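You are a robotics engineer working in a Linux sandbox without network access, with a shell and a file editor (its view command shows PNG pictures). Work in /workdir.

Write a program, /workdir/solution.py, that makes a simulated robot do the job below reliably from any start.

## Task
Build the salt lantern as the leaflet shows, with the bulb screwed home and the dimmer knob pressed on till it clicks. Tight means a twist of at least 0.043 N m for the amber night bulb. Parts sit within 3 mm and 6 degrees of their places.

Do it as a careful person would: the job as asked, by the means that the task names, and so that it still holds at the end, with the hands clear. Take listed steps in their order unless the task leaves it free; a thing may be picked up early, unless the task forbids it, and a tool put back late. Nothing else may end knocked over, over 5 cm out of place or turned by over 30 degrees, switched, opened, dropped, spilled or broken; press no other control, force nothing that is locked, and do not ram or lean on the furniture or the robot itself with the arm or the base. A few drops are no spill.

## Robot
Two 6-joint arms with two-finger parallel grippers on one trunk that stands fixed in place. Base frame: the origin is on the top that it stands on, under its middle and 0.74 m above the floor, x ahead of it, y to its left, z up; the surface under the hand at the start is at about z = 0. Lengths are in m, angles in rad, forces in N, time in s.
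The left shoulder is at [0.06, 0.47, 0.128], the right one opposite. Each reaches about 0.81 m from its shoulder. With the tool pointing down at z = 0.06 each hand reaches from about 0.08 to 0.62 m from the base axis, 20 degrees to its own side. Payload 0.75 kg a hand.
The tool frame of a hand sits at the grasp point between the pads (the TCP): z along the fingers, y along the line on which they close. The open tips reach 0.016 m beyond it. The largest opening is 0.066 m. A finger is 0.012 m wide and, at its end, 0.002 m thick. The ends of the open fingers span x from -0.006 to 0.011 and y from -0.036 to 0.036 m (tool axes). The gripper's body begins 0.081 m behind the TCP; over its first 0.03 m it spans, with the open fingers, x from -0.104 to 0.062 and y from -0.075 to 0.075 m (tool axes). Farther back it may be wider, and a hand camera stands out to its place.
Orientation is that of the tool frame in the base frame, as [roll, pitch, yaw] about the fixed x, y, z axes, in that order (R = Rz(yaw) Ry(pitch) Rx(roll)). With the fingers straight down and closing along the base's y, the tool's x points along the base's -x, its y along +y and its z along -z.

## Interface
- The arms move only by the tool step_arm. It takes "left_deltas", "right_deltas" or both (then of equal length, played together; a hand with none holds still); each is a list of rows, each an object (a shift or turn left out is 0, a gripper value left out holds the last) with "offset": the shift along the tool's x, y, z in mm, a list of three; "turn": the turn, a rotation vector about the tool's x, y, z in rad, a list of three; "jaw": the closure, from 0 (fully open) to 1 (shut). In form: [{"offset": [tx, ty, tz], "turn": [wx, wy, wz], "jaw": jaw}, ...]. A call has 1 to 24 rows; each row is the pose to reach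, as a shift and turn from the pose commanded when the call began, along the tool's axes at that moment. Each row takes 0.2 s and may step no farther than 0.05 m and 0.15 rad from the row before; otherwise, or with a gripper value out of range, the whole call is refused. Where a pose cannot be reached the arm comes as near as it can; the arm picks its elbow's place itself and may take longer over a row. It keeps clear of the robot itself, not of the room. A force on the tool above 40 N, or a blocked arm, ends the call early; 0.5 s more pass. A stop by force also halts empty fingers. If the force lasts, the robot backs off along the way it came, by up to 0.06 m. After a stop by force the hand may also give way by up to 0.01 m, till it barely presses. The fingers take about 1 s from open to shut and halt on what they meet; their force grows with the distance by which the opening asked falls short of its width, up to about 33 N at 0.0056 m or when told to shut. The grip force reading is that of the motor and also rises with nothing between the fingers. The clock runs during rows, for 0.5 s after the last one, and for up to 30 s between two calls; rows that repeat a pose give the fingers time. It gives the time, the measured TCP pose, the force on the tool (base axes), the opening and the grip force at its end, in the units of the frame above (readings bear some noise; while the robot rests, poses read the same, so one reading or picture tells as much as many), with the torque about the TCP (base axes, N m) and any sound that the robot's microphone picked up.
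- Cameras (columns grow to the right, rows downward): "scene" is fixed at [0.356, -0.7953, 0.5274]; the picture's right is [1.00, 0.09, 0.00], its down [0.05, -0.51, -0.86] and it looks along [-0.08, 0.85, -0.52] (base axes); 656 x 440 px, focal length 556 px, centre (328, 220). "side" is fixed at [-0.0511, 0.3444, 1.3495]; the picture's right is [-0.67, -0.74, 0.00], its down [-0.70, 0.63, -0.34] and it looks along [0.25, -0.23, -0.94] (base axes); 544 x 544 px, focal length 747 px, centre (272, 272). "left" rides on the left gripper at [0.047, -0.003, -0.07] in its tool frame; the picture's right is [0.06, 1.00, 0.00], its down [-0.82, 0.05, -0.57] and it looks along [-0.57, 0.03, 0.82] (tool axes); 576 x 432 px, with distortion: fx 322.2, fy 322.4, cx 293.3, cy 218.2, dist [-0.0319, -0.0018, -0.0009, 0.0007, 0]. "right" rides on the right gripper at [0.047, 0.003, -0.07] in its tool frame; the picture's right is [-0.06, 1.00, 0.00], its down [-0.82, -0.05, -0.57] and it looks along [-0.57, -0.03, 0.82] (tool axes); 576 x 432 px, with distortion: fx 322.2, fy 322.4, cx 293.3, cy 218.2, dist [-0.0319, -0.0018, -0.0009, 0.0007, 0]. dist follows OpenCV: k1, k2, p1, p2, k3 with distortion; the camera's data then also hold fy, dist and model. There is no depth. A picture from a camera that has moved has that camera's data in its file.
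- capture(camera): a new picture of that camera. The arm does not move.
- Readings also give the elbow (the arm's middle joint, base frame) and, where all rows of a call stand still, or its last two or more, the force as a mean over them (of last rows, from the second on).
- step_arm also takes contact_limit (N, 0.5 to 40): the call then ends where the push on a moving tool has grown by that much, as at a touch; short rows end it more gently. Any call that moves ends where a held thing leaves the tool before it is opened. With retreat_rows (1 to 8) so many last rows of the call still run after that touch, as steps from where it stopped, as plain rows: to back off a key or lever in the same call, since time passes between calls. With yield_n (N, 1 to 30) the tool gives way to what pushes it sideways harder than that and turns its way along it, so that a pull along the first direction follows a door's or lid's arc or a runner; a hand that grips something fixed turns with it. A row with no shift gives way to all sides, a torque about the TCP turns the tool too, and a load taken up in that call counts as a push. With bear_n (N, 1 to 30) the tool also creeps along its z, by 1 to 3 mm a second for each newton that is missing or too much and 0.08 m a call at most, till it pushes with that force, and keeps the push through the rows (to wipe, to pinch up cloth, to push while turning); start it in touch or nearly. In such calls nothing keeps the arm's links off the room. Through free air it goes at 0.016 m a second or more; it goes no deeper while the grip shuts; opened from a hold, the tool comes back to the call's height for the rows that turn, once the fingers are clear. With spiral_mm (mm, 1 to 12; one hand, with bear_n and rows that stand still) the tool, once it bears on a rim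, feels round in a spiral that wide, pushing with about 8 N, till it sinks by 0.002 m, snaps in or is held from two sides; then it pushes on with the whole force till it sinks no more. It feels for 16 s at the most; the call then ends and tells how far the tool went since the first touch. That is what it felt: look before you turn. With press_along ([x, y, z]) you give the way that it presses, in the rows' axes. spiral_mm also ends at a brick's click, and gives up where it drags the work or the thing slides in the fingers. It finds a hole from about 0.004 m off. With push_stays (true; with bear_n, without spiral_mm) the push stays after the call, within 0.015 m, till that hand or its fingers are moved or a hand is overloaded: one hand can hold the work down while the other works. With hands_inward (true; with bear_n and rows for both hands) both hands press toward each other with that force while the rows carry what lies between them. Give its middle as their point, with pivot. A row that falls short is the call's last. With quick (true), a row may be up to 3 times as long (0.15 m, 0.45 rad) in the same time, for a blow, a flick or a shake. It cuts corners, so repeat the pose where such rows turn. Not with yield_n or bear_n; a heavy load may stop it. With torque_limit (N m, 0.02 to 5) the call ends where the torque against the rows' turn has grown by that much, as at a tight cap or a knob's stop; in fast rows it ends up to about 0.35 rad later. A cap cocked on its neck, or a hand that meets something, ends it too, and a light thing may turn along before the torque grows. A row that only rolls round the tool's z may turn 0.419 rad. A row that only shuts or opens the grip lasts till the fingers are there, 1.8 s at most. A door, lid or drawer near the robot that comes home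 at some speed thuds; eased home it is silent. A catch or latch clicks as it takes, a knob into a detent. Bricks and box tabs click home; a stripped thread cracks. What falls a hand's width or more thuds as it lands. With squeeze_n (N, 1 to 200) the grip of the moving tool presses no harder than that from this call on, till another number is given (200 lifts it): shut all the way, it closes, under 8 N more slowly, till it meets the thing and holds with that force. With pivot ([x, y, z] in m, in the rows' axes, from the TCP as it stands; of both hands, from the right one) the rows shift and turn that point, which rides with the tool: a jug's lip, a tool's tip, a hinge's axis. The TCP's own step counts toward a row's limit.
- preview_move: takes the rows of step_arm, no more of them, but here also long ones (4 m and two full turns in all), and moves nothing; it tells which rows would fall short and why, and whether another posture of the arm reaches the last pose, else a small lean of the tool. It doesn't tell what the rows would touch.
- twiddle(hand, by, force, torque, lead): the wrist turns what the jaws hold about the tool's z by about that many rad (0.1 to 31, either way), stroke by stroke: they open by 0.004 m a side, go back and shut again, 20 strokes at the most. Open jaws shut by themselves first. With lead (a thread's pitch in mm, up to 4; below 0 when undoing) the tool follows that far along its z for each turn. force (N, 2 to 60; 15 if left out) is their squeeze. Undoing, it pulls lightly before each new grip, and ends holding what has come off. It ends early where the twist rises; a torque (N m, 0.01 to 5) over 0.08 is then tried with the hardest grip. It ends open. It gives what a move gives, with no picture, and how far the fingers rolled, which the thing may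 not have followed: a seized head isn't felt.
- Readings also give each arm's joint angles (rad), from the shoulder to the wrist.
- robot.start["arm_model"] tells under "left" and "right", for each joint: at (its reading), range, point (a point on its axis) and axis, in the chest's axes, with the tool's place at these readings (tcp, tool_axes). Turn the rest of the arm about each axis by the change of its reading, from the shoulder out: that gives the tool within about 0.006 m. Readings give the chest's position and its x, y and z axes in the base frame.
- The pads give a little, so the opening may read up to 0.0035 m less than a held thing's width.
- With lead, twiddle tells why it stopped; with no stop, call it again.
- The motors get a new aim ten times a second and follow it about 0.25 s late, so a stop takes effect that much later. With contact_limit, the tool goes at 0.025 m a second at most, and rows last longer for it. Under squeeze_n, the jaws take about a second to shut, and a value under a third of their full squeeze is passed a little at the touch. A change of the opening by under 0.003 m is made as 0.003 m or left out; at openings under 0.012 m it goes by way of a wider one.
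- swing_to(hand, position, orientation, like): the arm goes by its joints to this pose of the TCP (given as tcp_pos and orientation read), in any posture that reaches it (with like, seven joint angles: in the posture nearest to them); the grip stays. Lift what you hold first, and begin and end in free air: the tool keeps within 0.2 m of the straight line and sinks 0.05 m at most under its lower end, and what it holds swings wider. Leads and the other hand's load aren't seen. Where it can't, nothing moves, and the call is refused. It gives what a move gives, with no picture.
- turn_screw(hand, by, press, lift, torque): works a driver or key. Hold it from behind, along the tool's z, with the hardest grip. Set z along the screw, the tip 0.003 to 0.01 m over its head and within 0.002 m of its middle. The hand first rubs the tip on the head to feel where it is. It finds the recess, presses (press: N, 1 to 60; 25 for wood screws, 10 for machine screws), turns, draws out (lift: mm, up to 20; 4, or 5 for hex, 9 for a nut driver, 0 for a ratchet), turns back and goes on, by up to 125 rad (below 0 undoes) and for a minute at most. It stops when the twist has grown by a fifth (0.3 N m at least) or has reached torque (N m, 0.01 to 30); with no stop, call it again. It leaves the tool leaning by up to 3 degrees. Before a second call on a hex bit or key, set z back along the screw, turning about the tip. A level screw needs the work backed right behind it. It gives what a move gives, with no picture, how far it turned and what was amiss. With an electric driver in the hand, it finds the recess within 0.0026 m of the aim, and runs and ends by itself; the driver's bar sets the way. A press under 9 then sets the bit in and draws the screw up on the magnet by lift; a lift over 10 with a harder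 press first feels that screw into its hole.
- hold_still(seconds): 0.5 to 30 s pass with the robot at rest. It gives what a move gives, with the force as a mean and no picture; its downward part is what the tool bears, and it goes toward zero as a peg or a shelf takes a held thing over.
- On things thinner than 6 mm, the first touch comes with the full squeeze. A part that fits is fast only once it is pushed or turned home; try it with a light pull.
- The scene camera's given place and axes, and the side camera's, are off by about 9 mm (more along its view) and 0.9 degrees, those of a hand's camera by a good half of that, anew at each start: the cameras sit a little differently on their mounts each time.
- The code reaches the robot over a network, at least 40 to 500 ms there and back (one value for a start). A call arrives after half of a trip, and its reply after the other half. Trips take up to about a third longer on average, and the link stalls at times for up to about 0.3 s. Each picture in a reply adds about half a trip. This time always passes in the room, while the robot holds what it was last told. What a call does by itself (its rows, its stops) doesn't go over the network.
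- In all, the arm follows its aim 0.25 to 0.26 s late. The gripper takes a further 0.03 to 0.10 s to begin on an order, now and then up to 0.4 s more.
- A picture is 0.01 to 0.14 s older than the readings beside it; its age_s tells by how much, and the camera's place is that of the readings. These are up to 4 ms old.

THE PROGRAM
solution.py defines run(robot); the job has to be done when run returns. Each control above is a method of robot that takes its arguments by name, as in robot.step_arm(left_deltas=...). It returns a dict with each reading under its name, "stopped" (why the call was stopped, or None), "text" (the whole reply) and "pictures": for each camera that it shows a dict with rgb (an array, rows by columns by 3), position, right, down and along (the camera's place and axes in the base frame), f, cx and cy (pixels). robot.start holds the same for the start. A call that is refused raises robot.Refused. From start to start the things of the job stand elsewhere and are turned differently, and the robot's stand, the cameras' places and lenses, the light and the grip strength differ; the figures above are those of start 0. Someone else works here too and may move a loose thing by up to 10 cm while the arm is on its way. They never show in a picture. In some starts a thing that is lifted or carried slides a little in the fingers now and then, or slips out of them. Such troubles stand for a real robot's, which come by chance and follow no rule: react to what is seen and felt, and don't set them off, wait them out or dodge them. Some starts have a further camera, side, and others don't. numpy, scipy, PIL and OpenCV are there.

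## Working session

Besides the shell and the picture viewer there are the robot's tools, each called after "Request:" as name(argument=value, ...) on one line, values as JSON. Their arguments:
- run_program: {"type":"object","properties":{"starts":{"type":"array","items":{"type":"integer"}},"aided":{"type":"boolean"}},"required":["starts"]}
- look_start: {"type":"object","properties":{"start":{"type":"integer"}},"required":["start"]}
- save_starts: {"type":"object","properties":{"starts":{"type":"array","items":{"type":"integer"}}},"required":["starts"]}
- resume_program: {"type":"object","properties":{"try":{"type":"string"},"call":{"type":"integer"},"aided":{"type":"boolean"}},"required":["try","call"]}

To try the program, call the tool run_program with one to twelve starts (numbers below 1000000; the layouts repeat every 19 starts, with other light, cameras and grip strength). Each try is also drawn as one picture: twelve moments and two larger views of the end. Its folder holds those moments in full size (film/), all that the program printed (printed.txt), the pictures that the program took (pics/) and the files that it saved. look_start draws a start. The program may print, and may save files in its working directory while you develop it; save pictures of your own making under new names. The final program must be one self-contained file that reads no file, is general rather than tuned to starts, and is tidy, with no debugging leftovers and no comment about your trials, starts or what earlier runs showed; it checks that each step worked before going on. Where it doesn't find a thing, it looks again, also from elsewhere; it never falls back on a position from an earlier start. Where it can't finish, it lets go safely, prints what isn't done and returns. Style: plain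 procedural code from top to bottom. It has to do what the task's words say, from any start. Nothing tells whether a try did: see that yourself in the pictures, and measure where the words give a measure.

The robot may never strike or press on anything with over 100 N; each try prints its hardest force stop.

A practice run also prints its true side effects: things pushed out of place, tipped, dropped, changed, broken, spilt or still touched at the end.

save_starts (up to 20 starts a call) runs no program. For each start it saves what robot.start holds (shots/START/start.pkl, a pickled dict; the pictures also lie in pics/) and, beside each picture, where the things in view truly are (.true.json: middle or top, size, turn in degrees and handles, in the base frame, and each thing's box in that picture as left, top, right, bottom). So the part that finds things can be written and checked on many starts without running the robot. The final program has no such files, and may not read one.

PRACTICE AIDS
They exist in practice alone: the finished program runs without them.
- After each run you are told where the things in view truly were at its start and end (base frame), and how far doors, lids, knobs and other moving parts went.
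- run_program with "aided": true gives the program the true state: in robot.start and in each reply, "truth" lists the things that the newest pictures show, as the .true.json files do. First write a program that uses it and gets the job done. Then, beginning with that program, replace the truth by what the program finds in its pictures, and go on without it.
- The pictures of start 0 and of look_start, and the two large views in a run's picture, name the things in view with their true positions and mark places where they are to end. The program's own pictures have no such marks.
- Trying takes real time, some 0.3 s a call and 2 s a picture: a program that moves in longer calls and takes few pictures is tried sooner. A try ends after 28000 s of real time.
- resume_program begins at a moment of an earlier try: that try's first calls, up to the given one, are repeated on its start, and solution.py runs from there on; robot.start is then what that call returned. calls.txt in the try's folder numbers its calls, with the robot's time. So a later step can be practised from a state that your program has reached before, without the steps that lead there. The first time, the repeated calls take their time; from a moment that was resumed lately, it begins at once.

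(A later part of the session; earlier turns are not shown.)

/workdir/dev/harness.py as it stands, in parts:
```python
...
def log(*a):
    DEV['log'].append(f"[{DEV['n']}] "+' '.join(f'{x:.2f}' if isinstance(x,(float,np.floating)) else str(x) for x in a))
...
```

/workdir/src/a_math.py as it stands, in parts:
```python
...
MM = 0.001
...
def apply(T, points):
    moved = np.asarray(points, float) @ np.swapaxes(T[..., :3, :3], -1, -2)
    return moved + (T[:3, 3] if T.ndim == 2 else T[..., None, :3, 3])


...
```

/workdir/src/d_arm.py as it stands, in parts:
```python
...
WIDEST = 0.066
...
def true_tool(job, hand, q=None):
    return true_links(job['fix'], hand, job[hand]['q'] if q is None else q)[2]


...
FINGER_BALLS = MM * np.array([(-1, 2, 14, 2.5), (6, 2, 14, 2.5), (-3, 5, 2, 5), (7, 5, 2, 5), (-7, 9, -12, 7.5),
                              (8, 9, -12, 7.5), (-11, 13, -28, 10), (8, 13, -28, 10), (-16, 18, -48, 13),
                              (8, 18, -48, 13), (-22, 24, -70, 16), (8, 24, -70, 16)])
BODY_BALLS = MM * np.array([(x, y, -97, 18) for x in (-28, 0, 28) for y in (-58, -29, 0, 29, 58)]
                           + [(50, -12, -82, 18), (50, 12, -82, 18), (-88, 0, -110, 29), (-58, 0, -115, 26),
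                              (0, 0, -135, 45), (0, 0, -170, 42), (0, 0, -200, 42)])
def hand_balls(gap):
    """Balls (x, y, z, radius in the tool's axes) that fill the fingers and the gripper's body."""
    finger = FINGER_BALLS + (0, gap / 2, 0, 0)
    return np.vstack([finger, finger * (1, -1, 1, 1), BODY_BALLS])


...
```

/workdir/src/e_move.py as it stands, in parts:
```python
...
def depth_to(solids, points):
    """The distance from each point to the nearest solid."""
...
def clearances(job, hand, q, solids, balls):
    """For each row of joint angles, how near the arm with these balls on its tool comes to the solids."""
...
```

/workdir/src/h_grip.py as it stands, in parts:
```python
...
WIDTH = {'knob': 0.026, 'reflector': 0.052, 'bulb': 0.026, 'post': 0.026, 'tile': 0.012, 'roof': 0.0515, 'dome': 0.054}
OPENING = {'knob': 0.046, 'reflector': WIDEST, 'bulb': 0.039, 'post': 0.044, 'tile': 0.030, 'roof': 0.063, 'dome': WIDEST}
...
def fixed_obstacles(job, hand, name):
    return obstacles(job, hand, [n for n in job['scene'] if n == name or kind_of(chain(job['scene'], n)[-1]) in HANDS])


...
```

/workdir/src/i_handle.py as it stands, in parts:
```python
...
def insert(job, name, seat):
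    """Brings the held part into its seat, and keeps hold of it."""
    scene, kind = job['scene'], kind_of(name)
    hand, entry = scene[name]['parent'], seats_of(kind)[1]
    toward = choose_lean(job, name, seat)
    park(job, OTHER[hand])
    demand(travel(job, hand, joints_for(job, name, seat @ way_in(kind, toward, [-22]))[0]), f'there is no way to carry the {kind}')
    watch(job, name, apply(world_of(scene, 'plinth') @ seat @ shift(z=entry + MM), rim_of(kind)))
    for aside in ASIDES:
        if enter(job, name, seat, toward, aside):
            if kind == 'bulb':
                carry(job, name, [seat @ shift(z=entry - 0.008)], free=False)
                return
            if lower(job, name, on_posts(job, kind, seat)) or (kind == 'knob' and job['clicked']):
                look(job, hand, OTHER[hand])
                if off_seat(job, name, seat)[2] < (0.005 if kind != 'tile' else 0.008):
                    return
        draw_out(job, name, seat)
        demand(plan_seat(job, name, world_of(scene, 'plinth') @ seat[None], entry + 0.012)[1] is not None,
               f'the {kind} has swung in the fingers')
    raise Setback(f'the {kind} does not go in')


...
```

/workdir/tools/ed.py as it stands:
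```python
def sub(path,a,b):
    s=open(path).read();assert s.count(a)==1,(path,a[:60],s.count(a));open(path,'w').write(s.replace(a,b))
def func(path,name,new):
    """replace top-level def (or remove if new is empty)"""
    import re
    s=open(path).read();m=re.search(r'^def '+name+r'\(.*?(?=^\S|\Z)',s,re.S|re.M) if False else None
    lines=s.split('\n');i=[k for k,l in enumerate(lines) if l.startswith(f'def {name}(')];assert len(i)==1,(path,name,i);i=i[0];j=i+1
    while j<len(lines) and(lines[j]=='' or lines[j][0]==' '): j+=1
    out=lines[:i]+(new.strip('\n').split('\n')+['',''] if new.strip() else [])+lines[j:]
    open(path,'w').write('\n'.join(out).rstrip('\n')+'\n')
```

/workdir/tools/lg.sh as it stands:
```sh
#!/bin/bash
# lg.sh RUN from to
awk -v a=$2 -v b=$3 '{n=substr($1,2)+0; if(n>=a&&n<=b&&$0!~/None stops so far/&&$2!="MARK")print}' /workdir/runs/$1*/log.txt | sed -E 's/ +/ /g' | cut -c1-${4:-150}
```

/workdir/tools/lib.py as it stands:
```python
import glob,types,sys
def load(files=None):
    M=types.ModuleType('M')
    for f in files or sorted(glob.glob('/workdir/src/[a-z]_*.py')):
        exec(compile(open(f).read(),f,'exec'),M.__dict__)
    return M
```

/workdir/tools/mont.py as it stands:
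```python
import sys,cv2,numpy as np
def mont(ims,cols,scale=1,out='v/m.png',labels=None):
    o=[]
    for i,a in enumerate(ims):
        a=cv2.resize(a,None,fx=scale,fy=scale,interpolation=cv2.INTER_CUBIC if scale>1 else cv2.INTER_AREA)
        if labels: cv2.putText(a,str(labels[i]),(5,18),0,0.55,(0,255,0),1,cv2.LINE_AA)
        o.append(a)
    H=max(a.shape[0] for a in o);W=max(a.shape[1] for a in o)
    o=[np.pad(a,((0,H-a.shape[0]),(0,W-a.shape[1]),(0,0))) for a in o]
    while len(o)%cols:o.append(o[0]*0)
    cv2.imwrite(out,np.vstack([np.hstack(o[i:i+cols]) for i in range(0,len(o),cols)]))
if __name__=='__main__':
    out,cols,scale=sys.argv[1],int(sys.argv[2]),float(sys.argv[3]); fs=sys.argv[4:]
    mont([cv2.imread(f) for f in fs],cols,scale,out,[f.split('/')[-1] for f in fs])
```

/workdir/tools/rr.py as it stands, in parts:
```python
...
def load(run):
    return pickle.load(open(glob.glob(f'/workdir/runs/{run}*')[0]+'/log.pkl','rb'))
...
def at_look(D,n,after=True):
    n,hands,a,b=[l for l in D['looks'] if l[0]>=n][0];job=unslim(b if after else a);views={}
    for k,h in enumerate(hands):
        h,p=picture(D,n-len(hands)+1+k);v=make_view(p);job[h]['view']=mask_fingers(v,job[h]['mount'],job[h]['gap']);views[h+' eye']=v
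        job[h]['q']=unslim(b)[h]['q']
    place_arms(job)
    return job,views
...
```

```bash
cd /workdir && tools/lg.sh 023_start29 335 420 170
```

```text
[335] carry off [-1.9 0.4 1.7 0.1 0.2 0.4] F [-0.8 -2.1 -0.9] gap 25.2
[337] look off [-2.9 3.1 1.3 2.5 1.2 -0. ] slip [ 0.1 -0.2 -2.1 0.3 2.5 0.3] 0.90/168
[337] ENTER post 3 True 9.24
[338] carry off [-0.4 0.1 1.1 0. 0.2 0.1] F [-1.9 -3.7 0.1] gap 25.2
[340] look off [-0.4 0.2 1.3 0.2 0.2 0.2] slip [ 0.3 -0.2 -2.2 0.3 2.6 0.2] 0.93/151
[344] BUILT post 3 0 [-0.2 0.2 -0.6 0.6 -0.1 0.1] 0.88/215
[346] PICK tile 2 left tilt 30 z 70
[350] eye tile 2 [ 0. -0.2 -0. 0. -0. 0.1] 0.88/60
[352] eye tile 2 [-0. -0.1 -0. 0. -0. -0. ] 0.93/61
[355] got [ 1.7 0. -1.5] F [0.5 1.2 4.8] gap 11.2
[357] look off slip [-3.4 0.1 0.8 0.3 1.1 -0.1] 0.89/47
[361] carry off [-0.8 1. -2.6 0.5 0.1 -0. ] F [ 1.1 -2.2 -3. ] gap 11.2
[362] carry off [ 0.7 1. -1.9 0.3 -0.1 0.3] F [-1.3 2.6 -3.3] gap 11.2
[364] look off [ 1. -0.3 1. 0.9 -0.1 0.1] slip [-0.6 -0. 0. 0.4 0.5 -0. ] 0.86/102
[365] carry off [-0.4 0.1 0.4 -0. 0. -0. ] F [-0.9 1.9 -2.4] gap 11.2
[367] look off [-0.2 0.4 0. 0.4 0. 0. ] slip [-0.7 -0.1 0.1 0.2 0.1 0. ] 0.82/125
[367] ENTER tile 2 True 7.70
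[369] carry off [ 1.4 0.1 2.1 -0.1 -0.1 -0.2] F [ 0.3 -0.8 2. ] gap 11.2
[370] carry off [ 2. -3.7 9.9 -1.1 -0.4 0.2] F [-0.1 3.3 14.6] gap 11.6
[372] look off [ 1.4 -1.8 10.1 -0.2 -0. 0.1] slip [-1.3 -0.1 -0.2 -0. -0.8 -0.1] 0.95/108
[375] carry off [-1.3 0.5 -1.2 0.3 0.3 0.1] F [ 2.1 -3.3 -0.9] gap 11.2
[376] carry off [ 0.2 0.6 -0.7 0.3 -0.1 -0.1] F [-1.6 1.9 -2.9] gap 11.2
[378] look off [ 0.3 -0. -0.4 0.4 -0.3 0. ] slip [-0.5 -0.1 -0.1 0.2 -1. -0.2] 0.83/105
[379] carry off [-0.2 0.3 -0. 0.1 0. -0.3] F [-1.7 3.1 -3.6] gap 11.2
[381] look off [-0.1 0.2 -0.2 0.3 0.1 -0.3] slip [-0.5 -0.1 0. 0.1 -1.2 -0.2] 0.80/122
[381] ENTER tile 2 True 7.96
[383] carry off [ 0.4 -1.5 3.3 -0.5 -0.1 0.1] F [-0.9 0.7 5.8] gap 11.2
[384] carry off [ 0.7 -5.3 11.9 -1.7 -0.1 0.2] F [-1.1 3.7 13.7] gap 11.6
[386] look off [ 0.6 -2. 11.5 0.3 0.1 0.1] slip [-1.3 -0.1 -0.2 0. -3. -0.2] 0.96/111
[389] carry off [-0.9 0.4 -1.7 0.3 0.2 -0.1] F [ 2.6 -3.4 -1.1] gap 11.2
[390] carry off [ 0.1 -1.3 1.4 -0.3 -0.4 -0.2] F [-1.2 2.1 -3.1] gap 11.2
[392] look off [-0.1 -1.9 2.1 0. -0.5 -0.1] slip [-0.1 -0.1 -0.2 0.1 -3.4 -0.2] 0.86/122
[393] carry off [ 3.2 1.1 -0.9 0.2 -0.3 0.1] F [ 1.8 -3.2 -1.3] gap 11.2
[394] carry off [ 0.5 -1.3 1. -0.2 0.2 -0.2] F [-1.9 3. -3.5] gap 11.2
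[396] look off [ 0.7 -0.8 0.7 0.2 -0. -0.2] slip [-0.5 -0.2 0. 0.2 -3.7 -0. ] 0.90/123
[397] carry off [ 0.3 -0. -0.5 -0. 0.1 0.1] F [-1.8 2.5 -3.1] gap 11.2
[399] look off [ 0.9 0.4 -1.4 0. 0.1 0.1] slip [-1.1 -0.2 0.4 0.3 -3.7 -0. ] 0.81/115
[399] ENTER tile 2 True 9.37
[401] carry off [-1.3 -2.9 5.1 -0.7 -0.1 -0. ] F [0. 1.8 8.2] gap 11.2
[402] carry off [ 0.2 -6. 13.4 -1.7 -0.2 -0. ] F [-2.7 5. 14. ] gap 11.6
[404] look off [-0.6 -3.7 14.1 -0.2 0.7 0. ] slip [-1.1 -0.3 -0.3 -0.4 -5.2 -0.6] 0.95/113
[406] SETBACK tile the tile has swung in the fingers
[413] carry off [ 0.8 1.3 -1.8 0.2 -0.1 -0. ] F [-1.7 5.7 -4.4] gap 11.2
[414] carry off [-1.8 1.9 -1.6 0.5 0.2 0.1] F [-0.5 5.4 -4.5] gap 11.2
[416] look off [-1.6 2.7 -1.7 1.3 -0.3 -0.1] slip [-1. -0.2 -0.5 -0.2 -6. -0.2] 0.94/98
[417] carry off [ 0.9 0.4 -10.6 0.4 -1. 0.1] F [ 0.9 -8.9 -0.4] gap 11.2
[418] carry off [-0.7 0.5 -1. 0.3 -0.2 0.1] F [-1.7 6. -3.8] gap 11.2
[420] look off [-0.4 0.5 -0.7 0.3 -0.2 0.2] slip [-0.9 -0.2 -0.6 -0.1 -6. -0.1] 0.94/100
```

```bash
cd /workdir && python3 tools/rr.py 023_start29 367 372 386 -c 2 -s 1.3 && cat src/c_parts.py | head -120
```

```text
# ---------------------------------------------------------------- the kit
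# The board's axes: x away from the robot, origin under the mat's middle. The plinth's origin is the foot of its
# socket. Every other part has its origin in the middle of its underside and stands along z as it is built in.

CORNERS = ((1, -1), (1, 1), (-1, 1), (-1, -1))
MAT_TOP = 0.006
RACK_TOP = 0.021
PLINTH_HIGH = 0.030
POST_REACH = 0.054
HOLE_DEEP = 0.014
POST_HIGH = 0.116
TILE_HIGH = 0.100
ROOF_HIGH = 0.012
SOCKET_HIGH = 0.026
SHAFT_AT = -0.096
SHAFT_HIGH = 0.0075
STAND_AT = (-0.080, -0.145)
POSTS_AT = [(0.050 + 0.035 * a, -0.185 + 0.035 * b) for a, b in CORNERS]
TILES_AT = [(x, 0.175) for x in (-0.075, -0.025, 0.025, 0.075)]
ROOF_AT = (-0.020, 0.335, 0.020)


def board_shape():
    blocks = [(0.050, -0.185, 0.120, 0.120), (*STAND_AT, 0.040, 0.040), (0.0, 0.175, 0.190, 0.120)]
    return shape([pit(rectangle(0, 0, 0.280, 0.840), MAT_TOP), circle(*STAND_AT, RACK_TOP, 0.0073, 12)]
                 + [prism(rectangle(*b), MAT_TOP, RACK_TOP, 4 * MM, False) for b in blocks]
                 + [pit(rectangle(*at, 0.0294, 0.0294), RACK_TOP, 4 * MM) for at in POSTS_AT],
                 [block(*b, 0, RACK_TOP) for b in blocks] + [block(0, 0, 0.280, 0.840, 0, MAT_TOP)])


def plinth_shape():
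    slab = (0, -0.018, 0.164, 0.200)
    return shape([prism(rectangle(*slab), -PLINTH_HIGH, 0, 4 * MM, False), circle(0, 0, SOCKET_HIGH, 0.0073, 16)]
                 + [pit(rectangle(a * POST_REACH, b * POST_REACH, 0.0272, 0.0272), 0) for a, b in CORNERS],
                 [block(*slab, -PLINTH_HIGH, 0), rod(0, 0, 0.0102, 0, SOCKET_HIGH),
                  rod(0, SHAFT_AT, 0.0027, 0, SHAFT_HIGH)],
                 [lathe(0, 0, [(0.0102, 0), (0.0102, SOCKET_HIGH)], 3 * MM),
                  lathe(0, SHAFT_AT, [(0.0027, 0), (0.0027, SHAFT_HIGH)])])


def post_shape():
    """Its grooves open to -x and +y."""
    w, near, far, deep, top = 0.013, -0.0045, 0.0089, 0.005, POST_HIGH
    outline = [(-w, -w), (w, -w), (w, w), (far, w), (far, w - deep), (near, w - deep), (near, w),
               (-w, w), (-w, -near), (deep - w, -near), (deep - w, -far), (-w, -far)]
    return shape([prism(outline, 0, top, 2.7 * MM)],
                 [block(deep / 2, -deep / 2, 2 * w - deep, 2 * w - deep, 0, top),
                  block((near - w) / 2, (w - near) / 2, w + near, w + near, 0, top),
                  block((w + far) / 2, 0, w - far, 2 * w, 0, top), block(0, -(w + far) / 2, 2 * w, w - far, 0, top),
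                  rod(0, 0, 0.004, top, top + 0.010)],
                 [lathe(0, 0, [(0.004, top), (0.004, top + 0.010)], 2.6 * MM)])


def tile_shape():
    return shape([prism(rectangle(0, 0, 0.012, 0.090), 0, TILE_HIGH, 3 * MM)],
                 [block(0, 0, 0.011, 0.089, 0.0005, TILE_HIGH - 0.0005)], rounding=0.0015)


def roof_shape():
    return shape([prism(rectangle(0, 0, 0.146, 0.146), 0, ROOF_HIGH, 4 * MM), circle(0, 0, ROOF_HIGH, 0.0216, 30)]
                 + [circle(a * POST_REACH, b * POST_REACH, ROOF_HIGH, 0.0046, 10) for a, b in CORNERS],
                 [block(0, 0, 0.146, 0.146, 0, ROOF_HIGH)])


def leaflet_shape(wide=0.210):
    """It leans back from its lower edge, which runs along y. Its last picture is a dark oblong."""
    back, high = 0.180, 0.268
    slope, face = unit((back, 0, high)), unit((-high, 0, back))
    edges = []
    for outline in (rectangle(0, 0.1614, 2 * wide, 0.3228), rectangle(-0.1485, 0.0643, 0.086, 0.1025)):
        ring = [(0, y, 0) + up * slope for y, up in outline]
        edges += [edge(a, b, face, face) for a, b in zip(ring, ring[1:] + ring[:1])]
    steps = np.arange(1, 12) / 12
    return shape(edges, [block(back * (1 + s) / 2, 0, back * (1 - s), 2 * wide, high * (s - 1 / 12), high * s) for s in steps])


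def knob_shape():
    return shape([circle(0, 0, 0.016, 0.0116, 30), circle(0, 0, 0, 0.003, 8, -UP)], [rod(0, 0, 0.0127, 0, 0.015)],
                 [lathe(0, 0, MM * np.array([(12.4, 0.5), (12.9, 1.5), (12.9, 14.6), (11.6, 16)]))])


def reflector_shape():
    return shape([circle(0, 0, 0.012, 0.022, 36), circle(0, 0, 0.004, 0.011, 22), circle(0, 0, 0, 0.011, 22, -UP)],
                 [rod(0, 0, 0.026, 0, 0.004)],
                 [lathe(0, 0, [(0.026, 0), (0.026, 0.012)], 2.5 * MM)])


BULB_GLASS = MM * np.array([(10.5, 14.2), (13.1, 22), (13.1, 46.8), (11.2, 54), (7.1, 58), (1.3, 60)])
END_FOR_END = shift(z=0.074) @ turn(x=np.pi)


def bulb_shape():
    return shape([], [rod(0, 0, 0.010, 0.015, 0.054), rod(0, 0, 0.0124, 0.022, 0.047), rod(0, 0, 0.0055, 0, 0.059)],
                 [lathe(0, 0, BULB_GLASS, 1.7 * MM), lathe(0, 0, MM * np.array([(3, 0), (6.5, 2), (6.5, 20)]), 2.2 * MM)])


def dome_shape():
    """It has a spigot under its body."""
    body = MM * np.array([(26.85, 8.1), (26.95, 12), (26.95, 20), (25.95, 24), (24.9, 28), (22.3, 32), (19.8, 35),
                          (16.5, 38), (12.8, 40), (0, 43)])
    return shape([], [rod(0, 0, 0.0258, 0.008, 0.022), rod(0, 0, 0.019, 0.008, 0.034), rod(0, 0, 0.010, 0.008, 0.040),
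                      rod(0, 0, 0.020, 0, 0.008)],
                 [lathe(0, 0, body), lathe(0, 0, [(0.0201, 0), (0.0201, 0.011)], 3 * MM)])


SHAPES = {'board': board_shape(), 'plinth': plinth_shape(), 'post': post_shape(), 'tile': tile_shape(),
          'roof': roof_shape(), 'leaflet': leaflet_shape(), 'knob': knob_shape(), 'reflector': reflector_shape(),
          'bulb': bulb_shape(), 'dome': dome_shape()}


PARTS = ['knob', 'reflector', 'bulb', 'roof', 'dome'] + [f'{kind} {k}' for kind in ('post', 'tile') for k in range(4)]


def kind_of(name):
    return name.split()[0]
```

View /workdir/v/a.png

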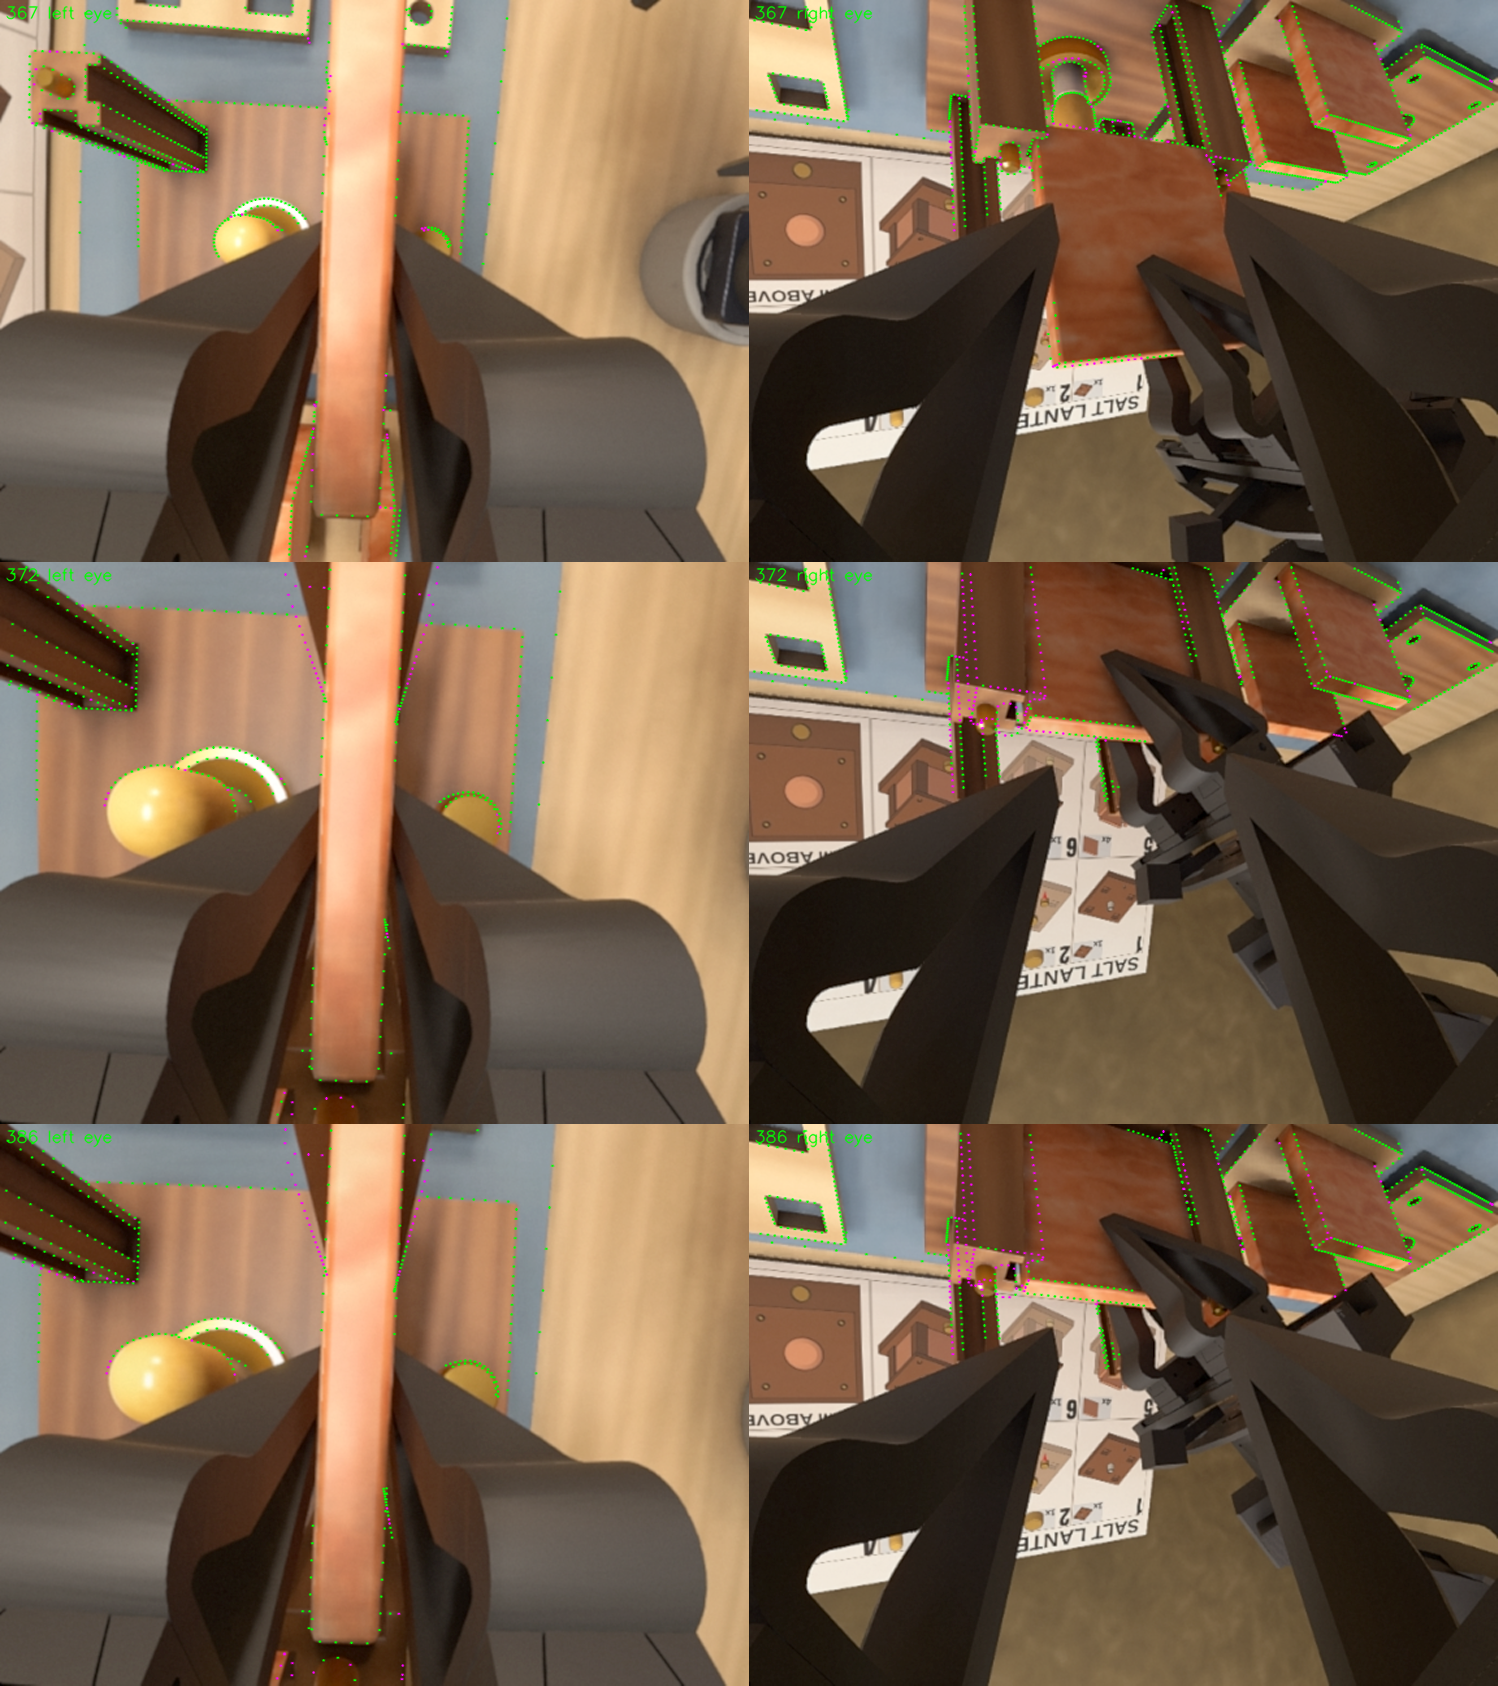

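```bash
cd /workdir && cat > tools/t_x.py <<'E'
from rr import *
D=load('023_start29')
for n in (372,386,404):
    job,_=at_look(D,n)
    q=job['left']['q'];s=fixed_obstacles(job,'left','tile 2')
    T=true_tool(job,'left')
    edge_pts=np.array([np.array((-2.3,0,16))+(np.array((-30.4,7.8,-62))-(-2.3,0,16))*t for t in np.linspace(0,1.2,25)])*MM+(0,job['left']['gap']/2,0)
    edge_pts=np.vstack([edge_pts,edge_pts*(1,-1,1)])
    d=depth_to(s,apply(T,edge_pts))
    print(n,[clearances(job,'left',q,s,hand_balls(g))*1e3 for g in (0.012,0.024,0.030)],d.min()*1e3,edge_pts[d.argmin()]*1e3)
E
python3 tools/t_x.py; grep -n "hand_balls" src/*.py
```

```text
372 [array([3.4]), array([7.2]), array([9.2])] 1.9261352775213052 [-20.6  10.9 -34.7]
386 [array([4.1]), array([7.3]), array([9.2])] 2.283484650388883 [-20.6  10.9 -34.7]
404 [array([3.2]), array([5.9]), array([7.8])] 1.6266436578678738 [-20.6  10.9 -34.7]
src/d_arm.py:130:def hand_balls(gap):
src/e_move.py:244:    balls = np.vstack([hand_balls(job[hand]['gap']), load_balls(job, hand)])
src/f_see.py:255:    solids, balls = obstacles(job, hand), np.vstack([hand_balls(arm['gap']), load_balls(job, hand)])
src/h_grip.py:117:        solids, balls = fixed_obstacles(job, hand, name), hand_balls(OPENING[kind])
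src/h_grip.py:135:    solids, balls = fixed_obstacles(job, hand, name), hand_balls(OPENING[kind])
src/h_grip.py:148:        balls = hand_balls(gap)
src/h_grip.py:186:                balls = np.vstack([hand_balls(OPENING[kind]), part_balls(kind, inv(grasp))])
src/h_grip.py:231:        solids, balls = fixed_obstacles(job, hand, name), hand_balls(OPENING[kind])
src/h_grip.py:256:                          hand_balls(min(WIDEST, job[hand]['gap'] + 0.012)))
src/i_handle.py:176:    solids, balls = fixed_obstacles(job, hand, name), hand_balls(job[hand]['gap'])
src/i_handle.py:299:    _, i = cheapest_clear(job, hand, tools, costs, 0.03, fixed_obstacles(job, hand, name), hand_balls(OPENING[kind]))
src/j_steps.py:130:        options.append((*cheapest_clear(job, hand, tools, totals, 0.03, fixed_obstacles(job, hand, name), hand_balls(gap)), hand))
```

```bash
cd /workdir && python3 - <<'E'
import sys;sys.path.insert(0,'tools')
from ed import *
func('src/d_arm.py','hand_balls','''def hand_balls(*gaps):
    """Balls (x, y, z, radius in the tool's axes) that fill the gripper's body, and the fingers at these openings."""
    fingers = [(FINGER_BALLS + (0, gap / 2, 0, 0)) * (1, side, 1, 1) for gap in gaps for side in (1, -1)]
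    return np.vstack([*fingers, BODY_BALLS])
''')
sub('src/d_arm.py','''(8, 18, -48, 13), (-22, 24, -70, 16), (8, 24, -70, 16)])''','''(8, 18, -48, 13), (-22, 24, -70, 16), (8, 24, -70, 16), (-15, 8, -24, 5.5),
                              (-20, 10, -36, 6.5), (-25, 12, -49, 7)])''')
s=open('src/h_grip.py').read()
s=s.replace("""        solids, balls = fixed_obstacles(job, hand, name), hand_balls(OPENING[kind])
        base, holds, spins, take_costs""","""        solids, balls = fixed_obstacles(job, hand, name), hand_balls(OPENING[kind], WIDTH[kind])
        base, holds, spins, take_costs""")
s=s.replace("""    solids, balls = fixed_obstacles(job, hand, name), hand_balls(OPENING[kind])
    found = []""","""    solids, balls = fixed_obstacles(job, hand, name), hand_balls(OPENING[kind], WIDTH[kind])
    found = []""")
s=s.replace("hand_balls(min(WIDEST, job[hand]['gap'] + 0.012)))","hand_balls(job[hand]['gap'], min(WIDEST, job[hand]['gap'] + 0.012)))")
open('src/h_grip.py','w').write(s)
sub('src/i_handle.py',"(0.005 if kind != 'tile' else 0.008)","(0.015 if kind == 'tile' else 0.005)")
E
for s in 29 30 43; do grep -n "twiddle\|bulb\b.*\[\|SETBACK" runs/023_start$s/log.txt | sed -E 's/ +/ /g' | cut -c1-260 | grep -v "PICK\|eye\|FOUND" | head -24; echo; done
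```

```text
82:[172] SAYS twiddle None fingers rolled: 6.283 | strokes: 5
83:[176] BUILT bulb 0 [ 0.1 -0. 6.5 -0.1 -0. -0. ] 0.98/57
86:[187] SAYS twiddle None fingers rolled: 7.697 | strokes: 8
87:[188] SAYS twiddle None fingers rolled: 5.829 | strokes: 4
88:[189] SAYS twiddle None fingers rolled: 12.008 | strokes: 5
90:[195] bulb [3.7 6.4 0.8]
92:[195] SETBACK tightening the bulb the bulb is not screwed home
96:[208] SAYS twiddle the twist at the wrist rose to the torque asked for fingers rolled: 0.0 | strokes: 2 | stopped: the twist at the wrist rose to the torque asked for
97:[209] SAYS twiddle the twist at the wrist rose to the torque asked for fingers rolled: 0.0 | strokes: 2 | stopped: the twist at the wrist rose to the torque asked for
99:[214] bulb [0.1 0.5 0.2]
206:[406] SETBACK tile the tile has swung in the fingers
263:[494] SETBACK tile the tile does not go in
284:[523] SETBACK tile the tile has swung in the fingers
341:[612] SETBACK tile the tile does not go in
352:[629] SETBACK tile the tile has swung in the fingers
415:[741] SETBACK tile the tile has swung in the fingers
426:[760] SETBACK tile the tile has swung in the fingers
496:[886] SETBACK tile the tile does not go in
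511:[908] SETBACK tile the tile has swung in the fingers

26:[72] SETBACK pressing the knob the knob is out of reach
28:[72] SETBACK pressing the knob the knob is out of reach
30:[72] SETBACK pressing the knob the knob is out of reach
32:[72] SETBACK pressing the knob the knob is out of reach
34:[72] SETBACK pressing the knob the knob is out of reach
36:[72] SETBACK pressing the knob the knob is out of reach
85:[158] SAYS twiddle None fingers rolled: 6.283 | strokes: 3
86:[162] BUILT bulb 0 [ 0.1 -0.1 5.6 0.1 -0.1 -0. ] 0.91/55
89:[169] SAYS twiddle None fingers rolled: 7.854 | strokes: 7
90:[170] SAYS twiddle the grip shut on nothing fingers rolled: 4.59 | strokes: 4 | stopped: the grip shut on nothing
91:[171] SAYS twiddle the jaws are shut, and hold nothing fingers rolled: 0.0 | strokes: 0 | stopped: the jaws are shut, and hold nothing
93:[176] bulb [1. 0.6 2. ]
95:[176] SETBACK tightening the bulb the bulb is not screwed home
98:[187] SAYS twiddle the twist at the wrist rose to the torque asked for fingers rolled: 0.14 | strokes: 2 | stopped: the twist at the wrist rose to the torque asked for
99:[188] SAYS twiddle the twist at the wrist rose to the torque asked for fingers rolled: 0.0 | strokes: 2 | stopped: the twist at the wrist rose to the torque asked for
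101:[193] bulb [0.1 0.7 0.2]

79:[153] SAYS twiddle None fingers rolled: 6.283 | strokes: 5
80:[157] BUILT bulb 0 [-0.1 -0.1 5.7 0.3 -0. -0. ] 0.96/55
83:[169] SAYS twiddle None fingers rolled: 5.044 | strokes: 7
84:[170] SAYS twiddle the twist at the wrist rose to the torque asked for fingers rolled: 0.0 | strokes: 2 | stopped: the twist at the wrist rose to the torque asked for
85:[171] SAYS twiddle the twist at the wrist rose to the torque asked for fingers rolled: 0.0 | strokes: 2 | stopped: the twist at the wrist rose to the torque asked for
87:[176] bulb [0.1 3.4 0.2]
89:[176] SETBACK tightening the bulb the bulb is not screwed home
92:[188] SAYS twiddle None fingers rolled: -3.002 | strokes: 3
93:[189] SAYS twiddle the twist at the wrist rose to the torque asked for fingers rolled: 9.512 | strokes: 5 | stopped: the twist at the wrist rose to the torque asked for
94:[190] SAYS twiddle the twist at the wrist rose to the torque asked for fingers rolled: 0.0 | strokes: 2 | stopped: the twist at the wrist rose to the torque asked for
96:[195] bulb [0.1 0.6 0.1]
```

```bash
cd /workdir && cat > tools/t_tw.py <<'E'
import sys,pickle,glob,numpy as np
np.set_printoptions(precision=1,suppress=True,linewidth=200)
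for d in sorted(glob.glob(f'runs/{sys.argv[1]}*')):
    D=pickle.load(open(d+'/log.pkl','rb'));print(d)
    prev=None
    for n,name,kw,r in D['calls']:
        if name=='twiddle':
            h=kw['hand'];p=np.array(r[h+'_tcp_pos'])*1e3;p0=np.array(prev[h+'_tcp_pos'])*1e3
            print(f"  {n} {h[0]} by {kw['by']:.1f} dt {r['time']-prev['time']:.0f} move",p-p0,'q6 %.2f->%.2f'%(prev[h+'_joint angles'][-1],r[h+'_joint angles'][-1]),'gap %.1f'%(r[h+'_finger_gap']*1e3),'F',np.array(r[h+'_force']),[l for l in r['text'].split('\n') if l.startswith(('fingers rolled','strokes'))],str(r['stopped'])[:14])
        if name!='capture': prev=r
E
python3 tools/t_tw.py 023; tools/lg.sh 023_start29 176 215 200
```

```text
runs/023_start29
  172 l by 6.3 dt 42 move [ 0.1 -0.1 -5.4] q6 -2.04->-2.16 gap 38.8 F [ 0.5 -1.7  0.2] ['fingers rolled: 6.283', 'strokes: 5'] None
  187 l by 12.0 dt 66 move [ -0.1   0.5 -11.3] q6 -2.30->-2.61 gap 38.8 F [ 1.6 -3.1  0.5] ['fingers rolled: 7.697', 'strokes: 8'] None
  188 l by 12.0 dt 78 move [ -1.4   1.4 -29.5] q6 -2.61->0.76 gap 66.0 F [ 1.  -2.3 -0.6] ['fingers rolled: 5.829', 'strokes: 4'] None
  189 l by 12.0 dt 43 move [ 2.5 -0.9  3. ] q6 0.76->-1.80 gap 65.6 F [-0.4  1.   0.3] ['fingers rolled: 12.008', 'strokes: 5'] None
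  208 r by 12.0 dt 12 move [-0.4  0.6 -2.2] q6 -1.72->-1.57 gap 38.8 F [0.7 4.5 0.7] ['fingers rolled: 0.0', 'strokes: 2'] the twist at t
  209 r by 3.0 dt 12 move [ 0.3  0.  -0.7] q6 -1.57->-1.52 gap 38.8 F [1.6 4.1 0.5] ['fingers rolled: 0.0', 'strokes: 2'] the twist at t
runs/023_start30
  158 r by 6.3 dt 20 move [ 0.  -1.6  0. ] q6 -0.49->2.65 gap 38.8 F [1.4 3.2 0.9] ['fingers rolled: 6.283', 'strokes: 3'] None
  169 r by 12.0 dt 69 move [ -2.5  -2.8 -21.8] q6 2.14->2.63 gap 58.8 F [ 0.3 -0.2 -0.6] ['fingers rolled: 7.854', 'strokes: 7'] None
  170 r by 12.0 dt 63 move [ -4.7   3.  -15.9] q6 2.63->0.78 gap 33.7 F [1.9 5.3 1.3] ['fingers rolled: 4.59', 'strokes: 4'] the grip shut 
  171 r by 12.0 dt 2 move [0.1 0.  0. ] q6 0.78->0.79 gap 33.5 F [1.7 4.3 2. ] ['fingers rolled: 0.0', 'strokes: 0'] the jaws are s
  187 r by 12.0 dt 14 move [-0.1 -0.1  0. ] q6 0.83->1.13 gap 38.8 F [1.2 0.2 0.6] ['fingers rolled: 0.14', 'strokes: 2'] the twist at t
  188 r by 3.0 dt 13 move [-0.2  0.1  0. ] q6 1.13->1.20 gap 38.8 F [0.  0.3 0.5] ['fingers rolled: 0.0', 'strokes: 2'] the twist at t
runs/023_start31
  188 l by 6.3 dt 44 move [-1.6 -0.8  4.7] q6 0.89->-2.23 gap 38.9 F [ 0.  -0.6  0.5] ['fingers rolled: 6.283', 'strokes: 6'] None
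  204 l by 12.0 dt 57 move [ 0.1  0.6 -3.3] q6 -2.75->-2.30 gap 58.9 F [ 1.7 -2.2  0.5] ['fingers rolled: 12.008', 'strokes: 5'] None
  205 l by 12.0 dt 24 move [-2.   0.1 -0.5] q6 -2.30->0.40 gap 38.9 F [ 0.7 -1.2  0.8] ['fingers rolled: 0.14', 'strokes: 2'] the twist at t
  206 l by 3.0 dt 13 move [-0.1  0.5 -1. ] q6 0.40->0.34 gap 38.7 F [ 1.1 -1.6  0.6] ['fingers rolled: 0.0', 'strokes: 2'] the twist at t
runs/023_start33
  161 l by 6.3 dt 33 move [ 0.3 -1.5 -2.8] q6 0.98->-2.52 gap 38.8 F [ 1.  -1.1  0.4] ['fingers rolled: 6.283', 'strokes: 5'] None
  175 l by 12.0 dt 63 move [ 0.5  1.4 -2.8] q6 -2.70->-2.67 gap 58.7 F [-0.4  1.5 -0.3] ['fingers rolled: 6.301', 'strokes: 6'] None
  176 l by 12.0 dt 37 move [-0.4 -0.6 -7.7] q6 -2.67->-1.60 gap 38.8 F [ 0.3 -1.4  1. ] ['fingers rolled: 5.323', 'strokes: 4'] the twist at t
  177 l by 3.0 dt 12 move [-0.1  0.2 -0.1] q6 -1.60->-1.67 gap 39.0 F [-0.4  1.  -0.2] ['fingers rolled: 0.0', 'strokes: 2'] the twist at t
runs/023_start34
  152 l by 6.3 dt 27 move [ 1.1 -0.2 -3.3] q6 -2.57->-2.56 gap 38.6 F [-0.9  3.2  0.3] ['fingers rolled: 6.283', 'strokes: 3'] None
  168 l by 12.0 dt 65 move [  1.    0.2 -20.8] q6 -0.92->-2.69 gap 38.6 F [-1.1  2.  -0.2] ['fingers rolled: 10.734', 'strokes: 8'] None
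  169 l by 12.0 dt 25 move [ -1.3   2.7 -10.3] q6 -2.69->-0.52 gap 37.8 F [ 0.3 -2.3  0.3] ['fingers rolled: 1.815', 'strokes: 3'] the twist at t
  170 l by 3.0 dt 12 move [ 0.  -0.1  0.1] q6 -0.52->-0.58 gap 32.8 F [ 1.  -2.3  0.5] ['fingers rolled: 0.0', 'strokes: 2'] the twist at t
runs/023_start35
  176 r by 6.3 dt 37 move [ 0.2  0.1 -3.2] q6 2.74->-0.43 gap 38.9 F [-0.7  0.9  0. ] ['fingers rolled: 6.283', 'strokes: 4'] None
  187 r by 12.0 dt 64 move [-1.1 -0.6 -1.2] q6 0.56->2.62 gap 58.7 F [-0.9 -3.3 -1.1] ['fingers rolled: 8.378', 'strokes: 7'] None
  188 r by 12.0 dt 36 move [ 0.4  0.1 -2. ] q6 2.62->-0.28 gap 38.7 F [-0.7  0.5 -1. ] ['fingers rolled: 4.067', 'strokes: 4'] the twist at t
  189 r by 3.0 dt 12 move [ 0.  -0.2 -0.5] q6 -0.28->-0.24 gap 38.9 F [ 0.7  1.9 -0.4] ['fingers rolled: 0.0', 'strokes: 2'] the twist at t
runs/023_start36
  174 r by 6.3 dt 30 move [ 1.   2.  -2.4] q6 -0.12->-0.13 gap 38.9 F [-0.1 -1.2  0.4] ['fingers rolled: 6.283', 'strokes: 4'] None
runs/023_start41
  158 l by 6.3 dt 19 move [-1.3 -0.4 -0.4] q6 0.74->-2.39 gap 38.8 F [ 0.2 -1.5  0.9] ['fingers rolled: 6.283', 'strokes: 3'] None
  171 l by 12.0 dt 50 move [ 3.8  0.2 -6.3] q6 -2.45->-1.87 gap 38.8 F [-1.6  0.6 -0.4] ['fingers rolled: 12.008', 'strokes: 5'] None
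  172 l by 12.0 dt 22 move [-1.5  0.1 -3.2] q6 -1.87->0.73 gap 38.8 F [ 0.  -1.4  1. ] ['fingers rolled: 0.314', 'strokes: 2'] the twist at t
  173 l by 3.0 dt 12 move [-0.4  0.5  0.3] q6 0.73->0.64 gap 38.8 F [-1.3  1.6 -0.3] ['fingers rolled: 0.0', 'strokes: 2'] the twist at t
runs/023_start42
  167 l by 6.3 dt 31 move [ 0.  -0.9  3.4] q6 -0.24->-0.21 gap 38.8 F [-1.8  3.6  0. ] ['fingers rolled: 6.283', 'strokes: 4'] None
  178 l by 12.0 dt 70 move [ -0.3   1.4 -17.9] q6 -0.89->-2.60 gap 66.0 F [-1.   1.3  0. ] ['fingers rolled: 11.17', 'strokes: 5'] None
  179 l by 12.0 dt 25 move [ 0.8 -1.1  0.2] q6 -2.60->0.37 gap 38.8 F [ 0.5 -0.7  0.7] ['fingers rolled: 1.222', 'strokes: 2'] the twist at t
  180 l by 3.0 dt 12 move [-0.4  0.4 -0.2] q6 0.37->0.29 gap 38.8 F [ 1.  -2.1 -0.2] ['fingers rolled: 0.087', 'strokes: 2'] the twist at t
runs/023_start43
  153 l by 6.3 dt 44 move [ 3.9 -0.6  9.8] q6 -2.16->-2.13 gap 38.8 F [ 0.7 -1.1  0.1] ['fingers rolled: 6.283', 'strokes: 5'] None
  169 l by 12.0 dt 76 move [  0.6   2.  -29.6] q6 -2.28->-2.62 gap 59.0 F [-0.7  1.4  0.1] ['fingers rolled: 5.044', 'strokes: 7'] None
  170 l by 12.0 dt 22 move [ 0.  -0.3 -3. ] q6 -2.62->0.36 gap 33.7 F [-1.3  3.6 -0.8] ['fingers rolled: 0.0', 'strokes: 2'] the twist at t
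  171 l by 3.0 dt 12 move [ 0.6 -0.5 -0.5] q6 0.36->0.34 gap 32.6 F [-0.5  0.2  0.4] ['fingers rolled: 0.0', 'strokes: 2'] the twist at t
  188 l by -3.0 dt 22 move [-2.3  1.1 -7.2] q6 0.60->1.50 gap 38.9 F [ 1.6 -2.5  0.4] ['fingers rolled: -3.002', 'strokes: 3'] None
  189 l by 12.0 dt 40 move [ 0.2  0.5 -6.9] q6 1.50->-1.24 gap 38.8 F [-0.9 -1.  -0.3] ['fingers rolled: 9.512', 'strokes: 5'] the twist at t
  190 l by 3.0 dt 13 move [0.1 0.5 1.7] q6 -1.24->-1.42 gap 38.8 F [ 0.4 -0.8 -0.1] ['fingers rolled: 0.0', 'strokes: 2'] the twist at t
[176] BUILT bulb 0 [ 0.1 -0. 6.5 -0.1 -0. -0. ] 0.98/57
[180] eye bulb [-0. -0.2 0.1 -0.1 0.1 0. ] 0.98/57
[187] SAYS twiddle None fingers rolled: 7.697 | strokes: 8
[188] SAYS twiddle None fingers rolled: 5.829 | strokes: 4
[189] SAYS twiddle None fingers rolled: 12.008 | strokes: 5
[195] eye bulb [-1.7 -3.3 6.4 -0.7 -0.3 -5. ] 0.85/93
[195] bulb [3.7 6.4 0.8]
[195] truth [([0.304, 0.005, 0.084], 65.0, 3)]
[195] SETBACK tightening the bulb the bulb is not screwed home
[197] SAYS step_arm stopped in row 8 (left hand): the arm was blocked; the commanded pose is now the measured one stopped in row 8 (left hand): the arm was blocked; the commanded pose is now the measu
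[205] eye bulb [-0.1 0.9 -0.5 0. -0.3 -0.1] 0.94/54
[208] SAYS twiddle the twist at the wrist rose to the torque asked for fingers rolled: 0.0 | strokes: 2 | stopped: the twist at the wrist rose to the torque asked for
[209] SAYS twiddle the twist at the wrist rose to the torque asked for fingers rolled: 0.0 | strokes: 2 | stopped: the twist at the wrist rose to the torque asked for
[214] eye bulb [ 0.1 -0.1 0.5 -0.1 -0.2 -0. ] 0.89/127
[214] bulb [0.1 0.5 0.2]
[214] truth [([0.308, 0.009, 0.078], 54.0, 0)]
[215] PICK post 1 right tilt 20 z 72
```

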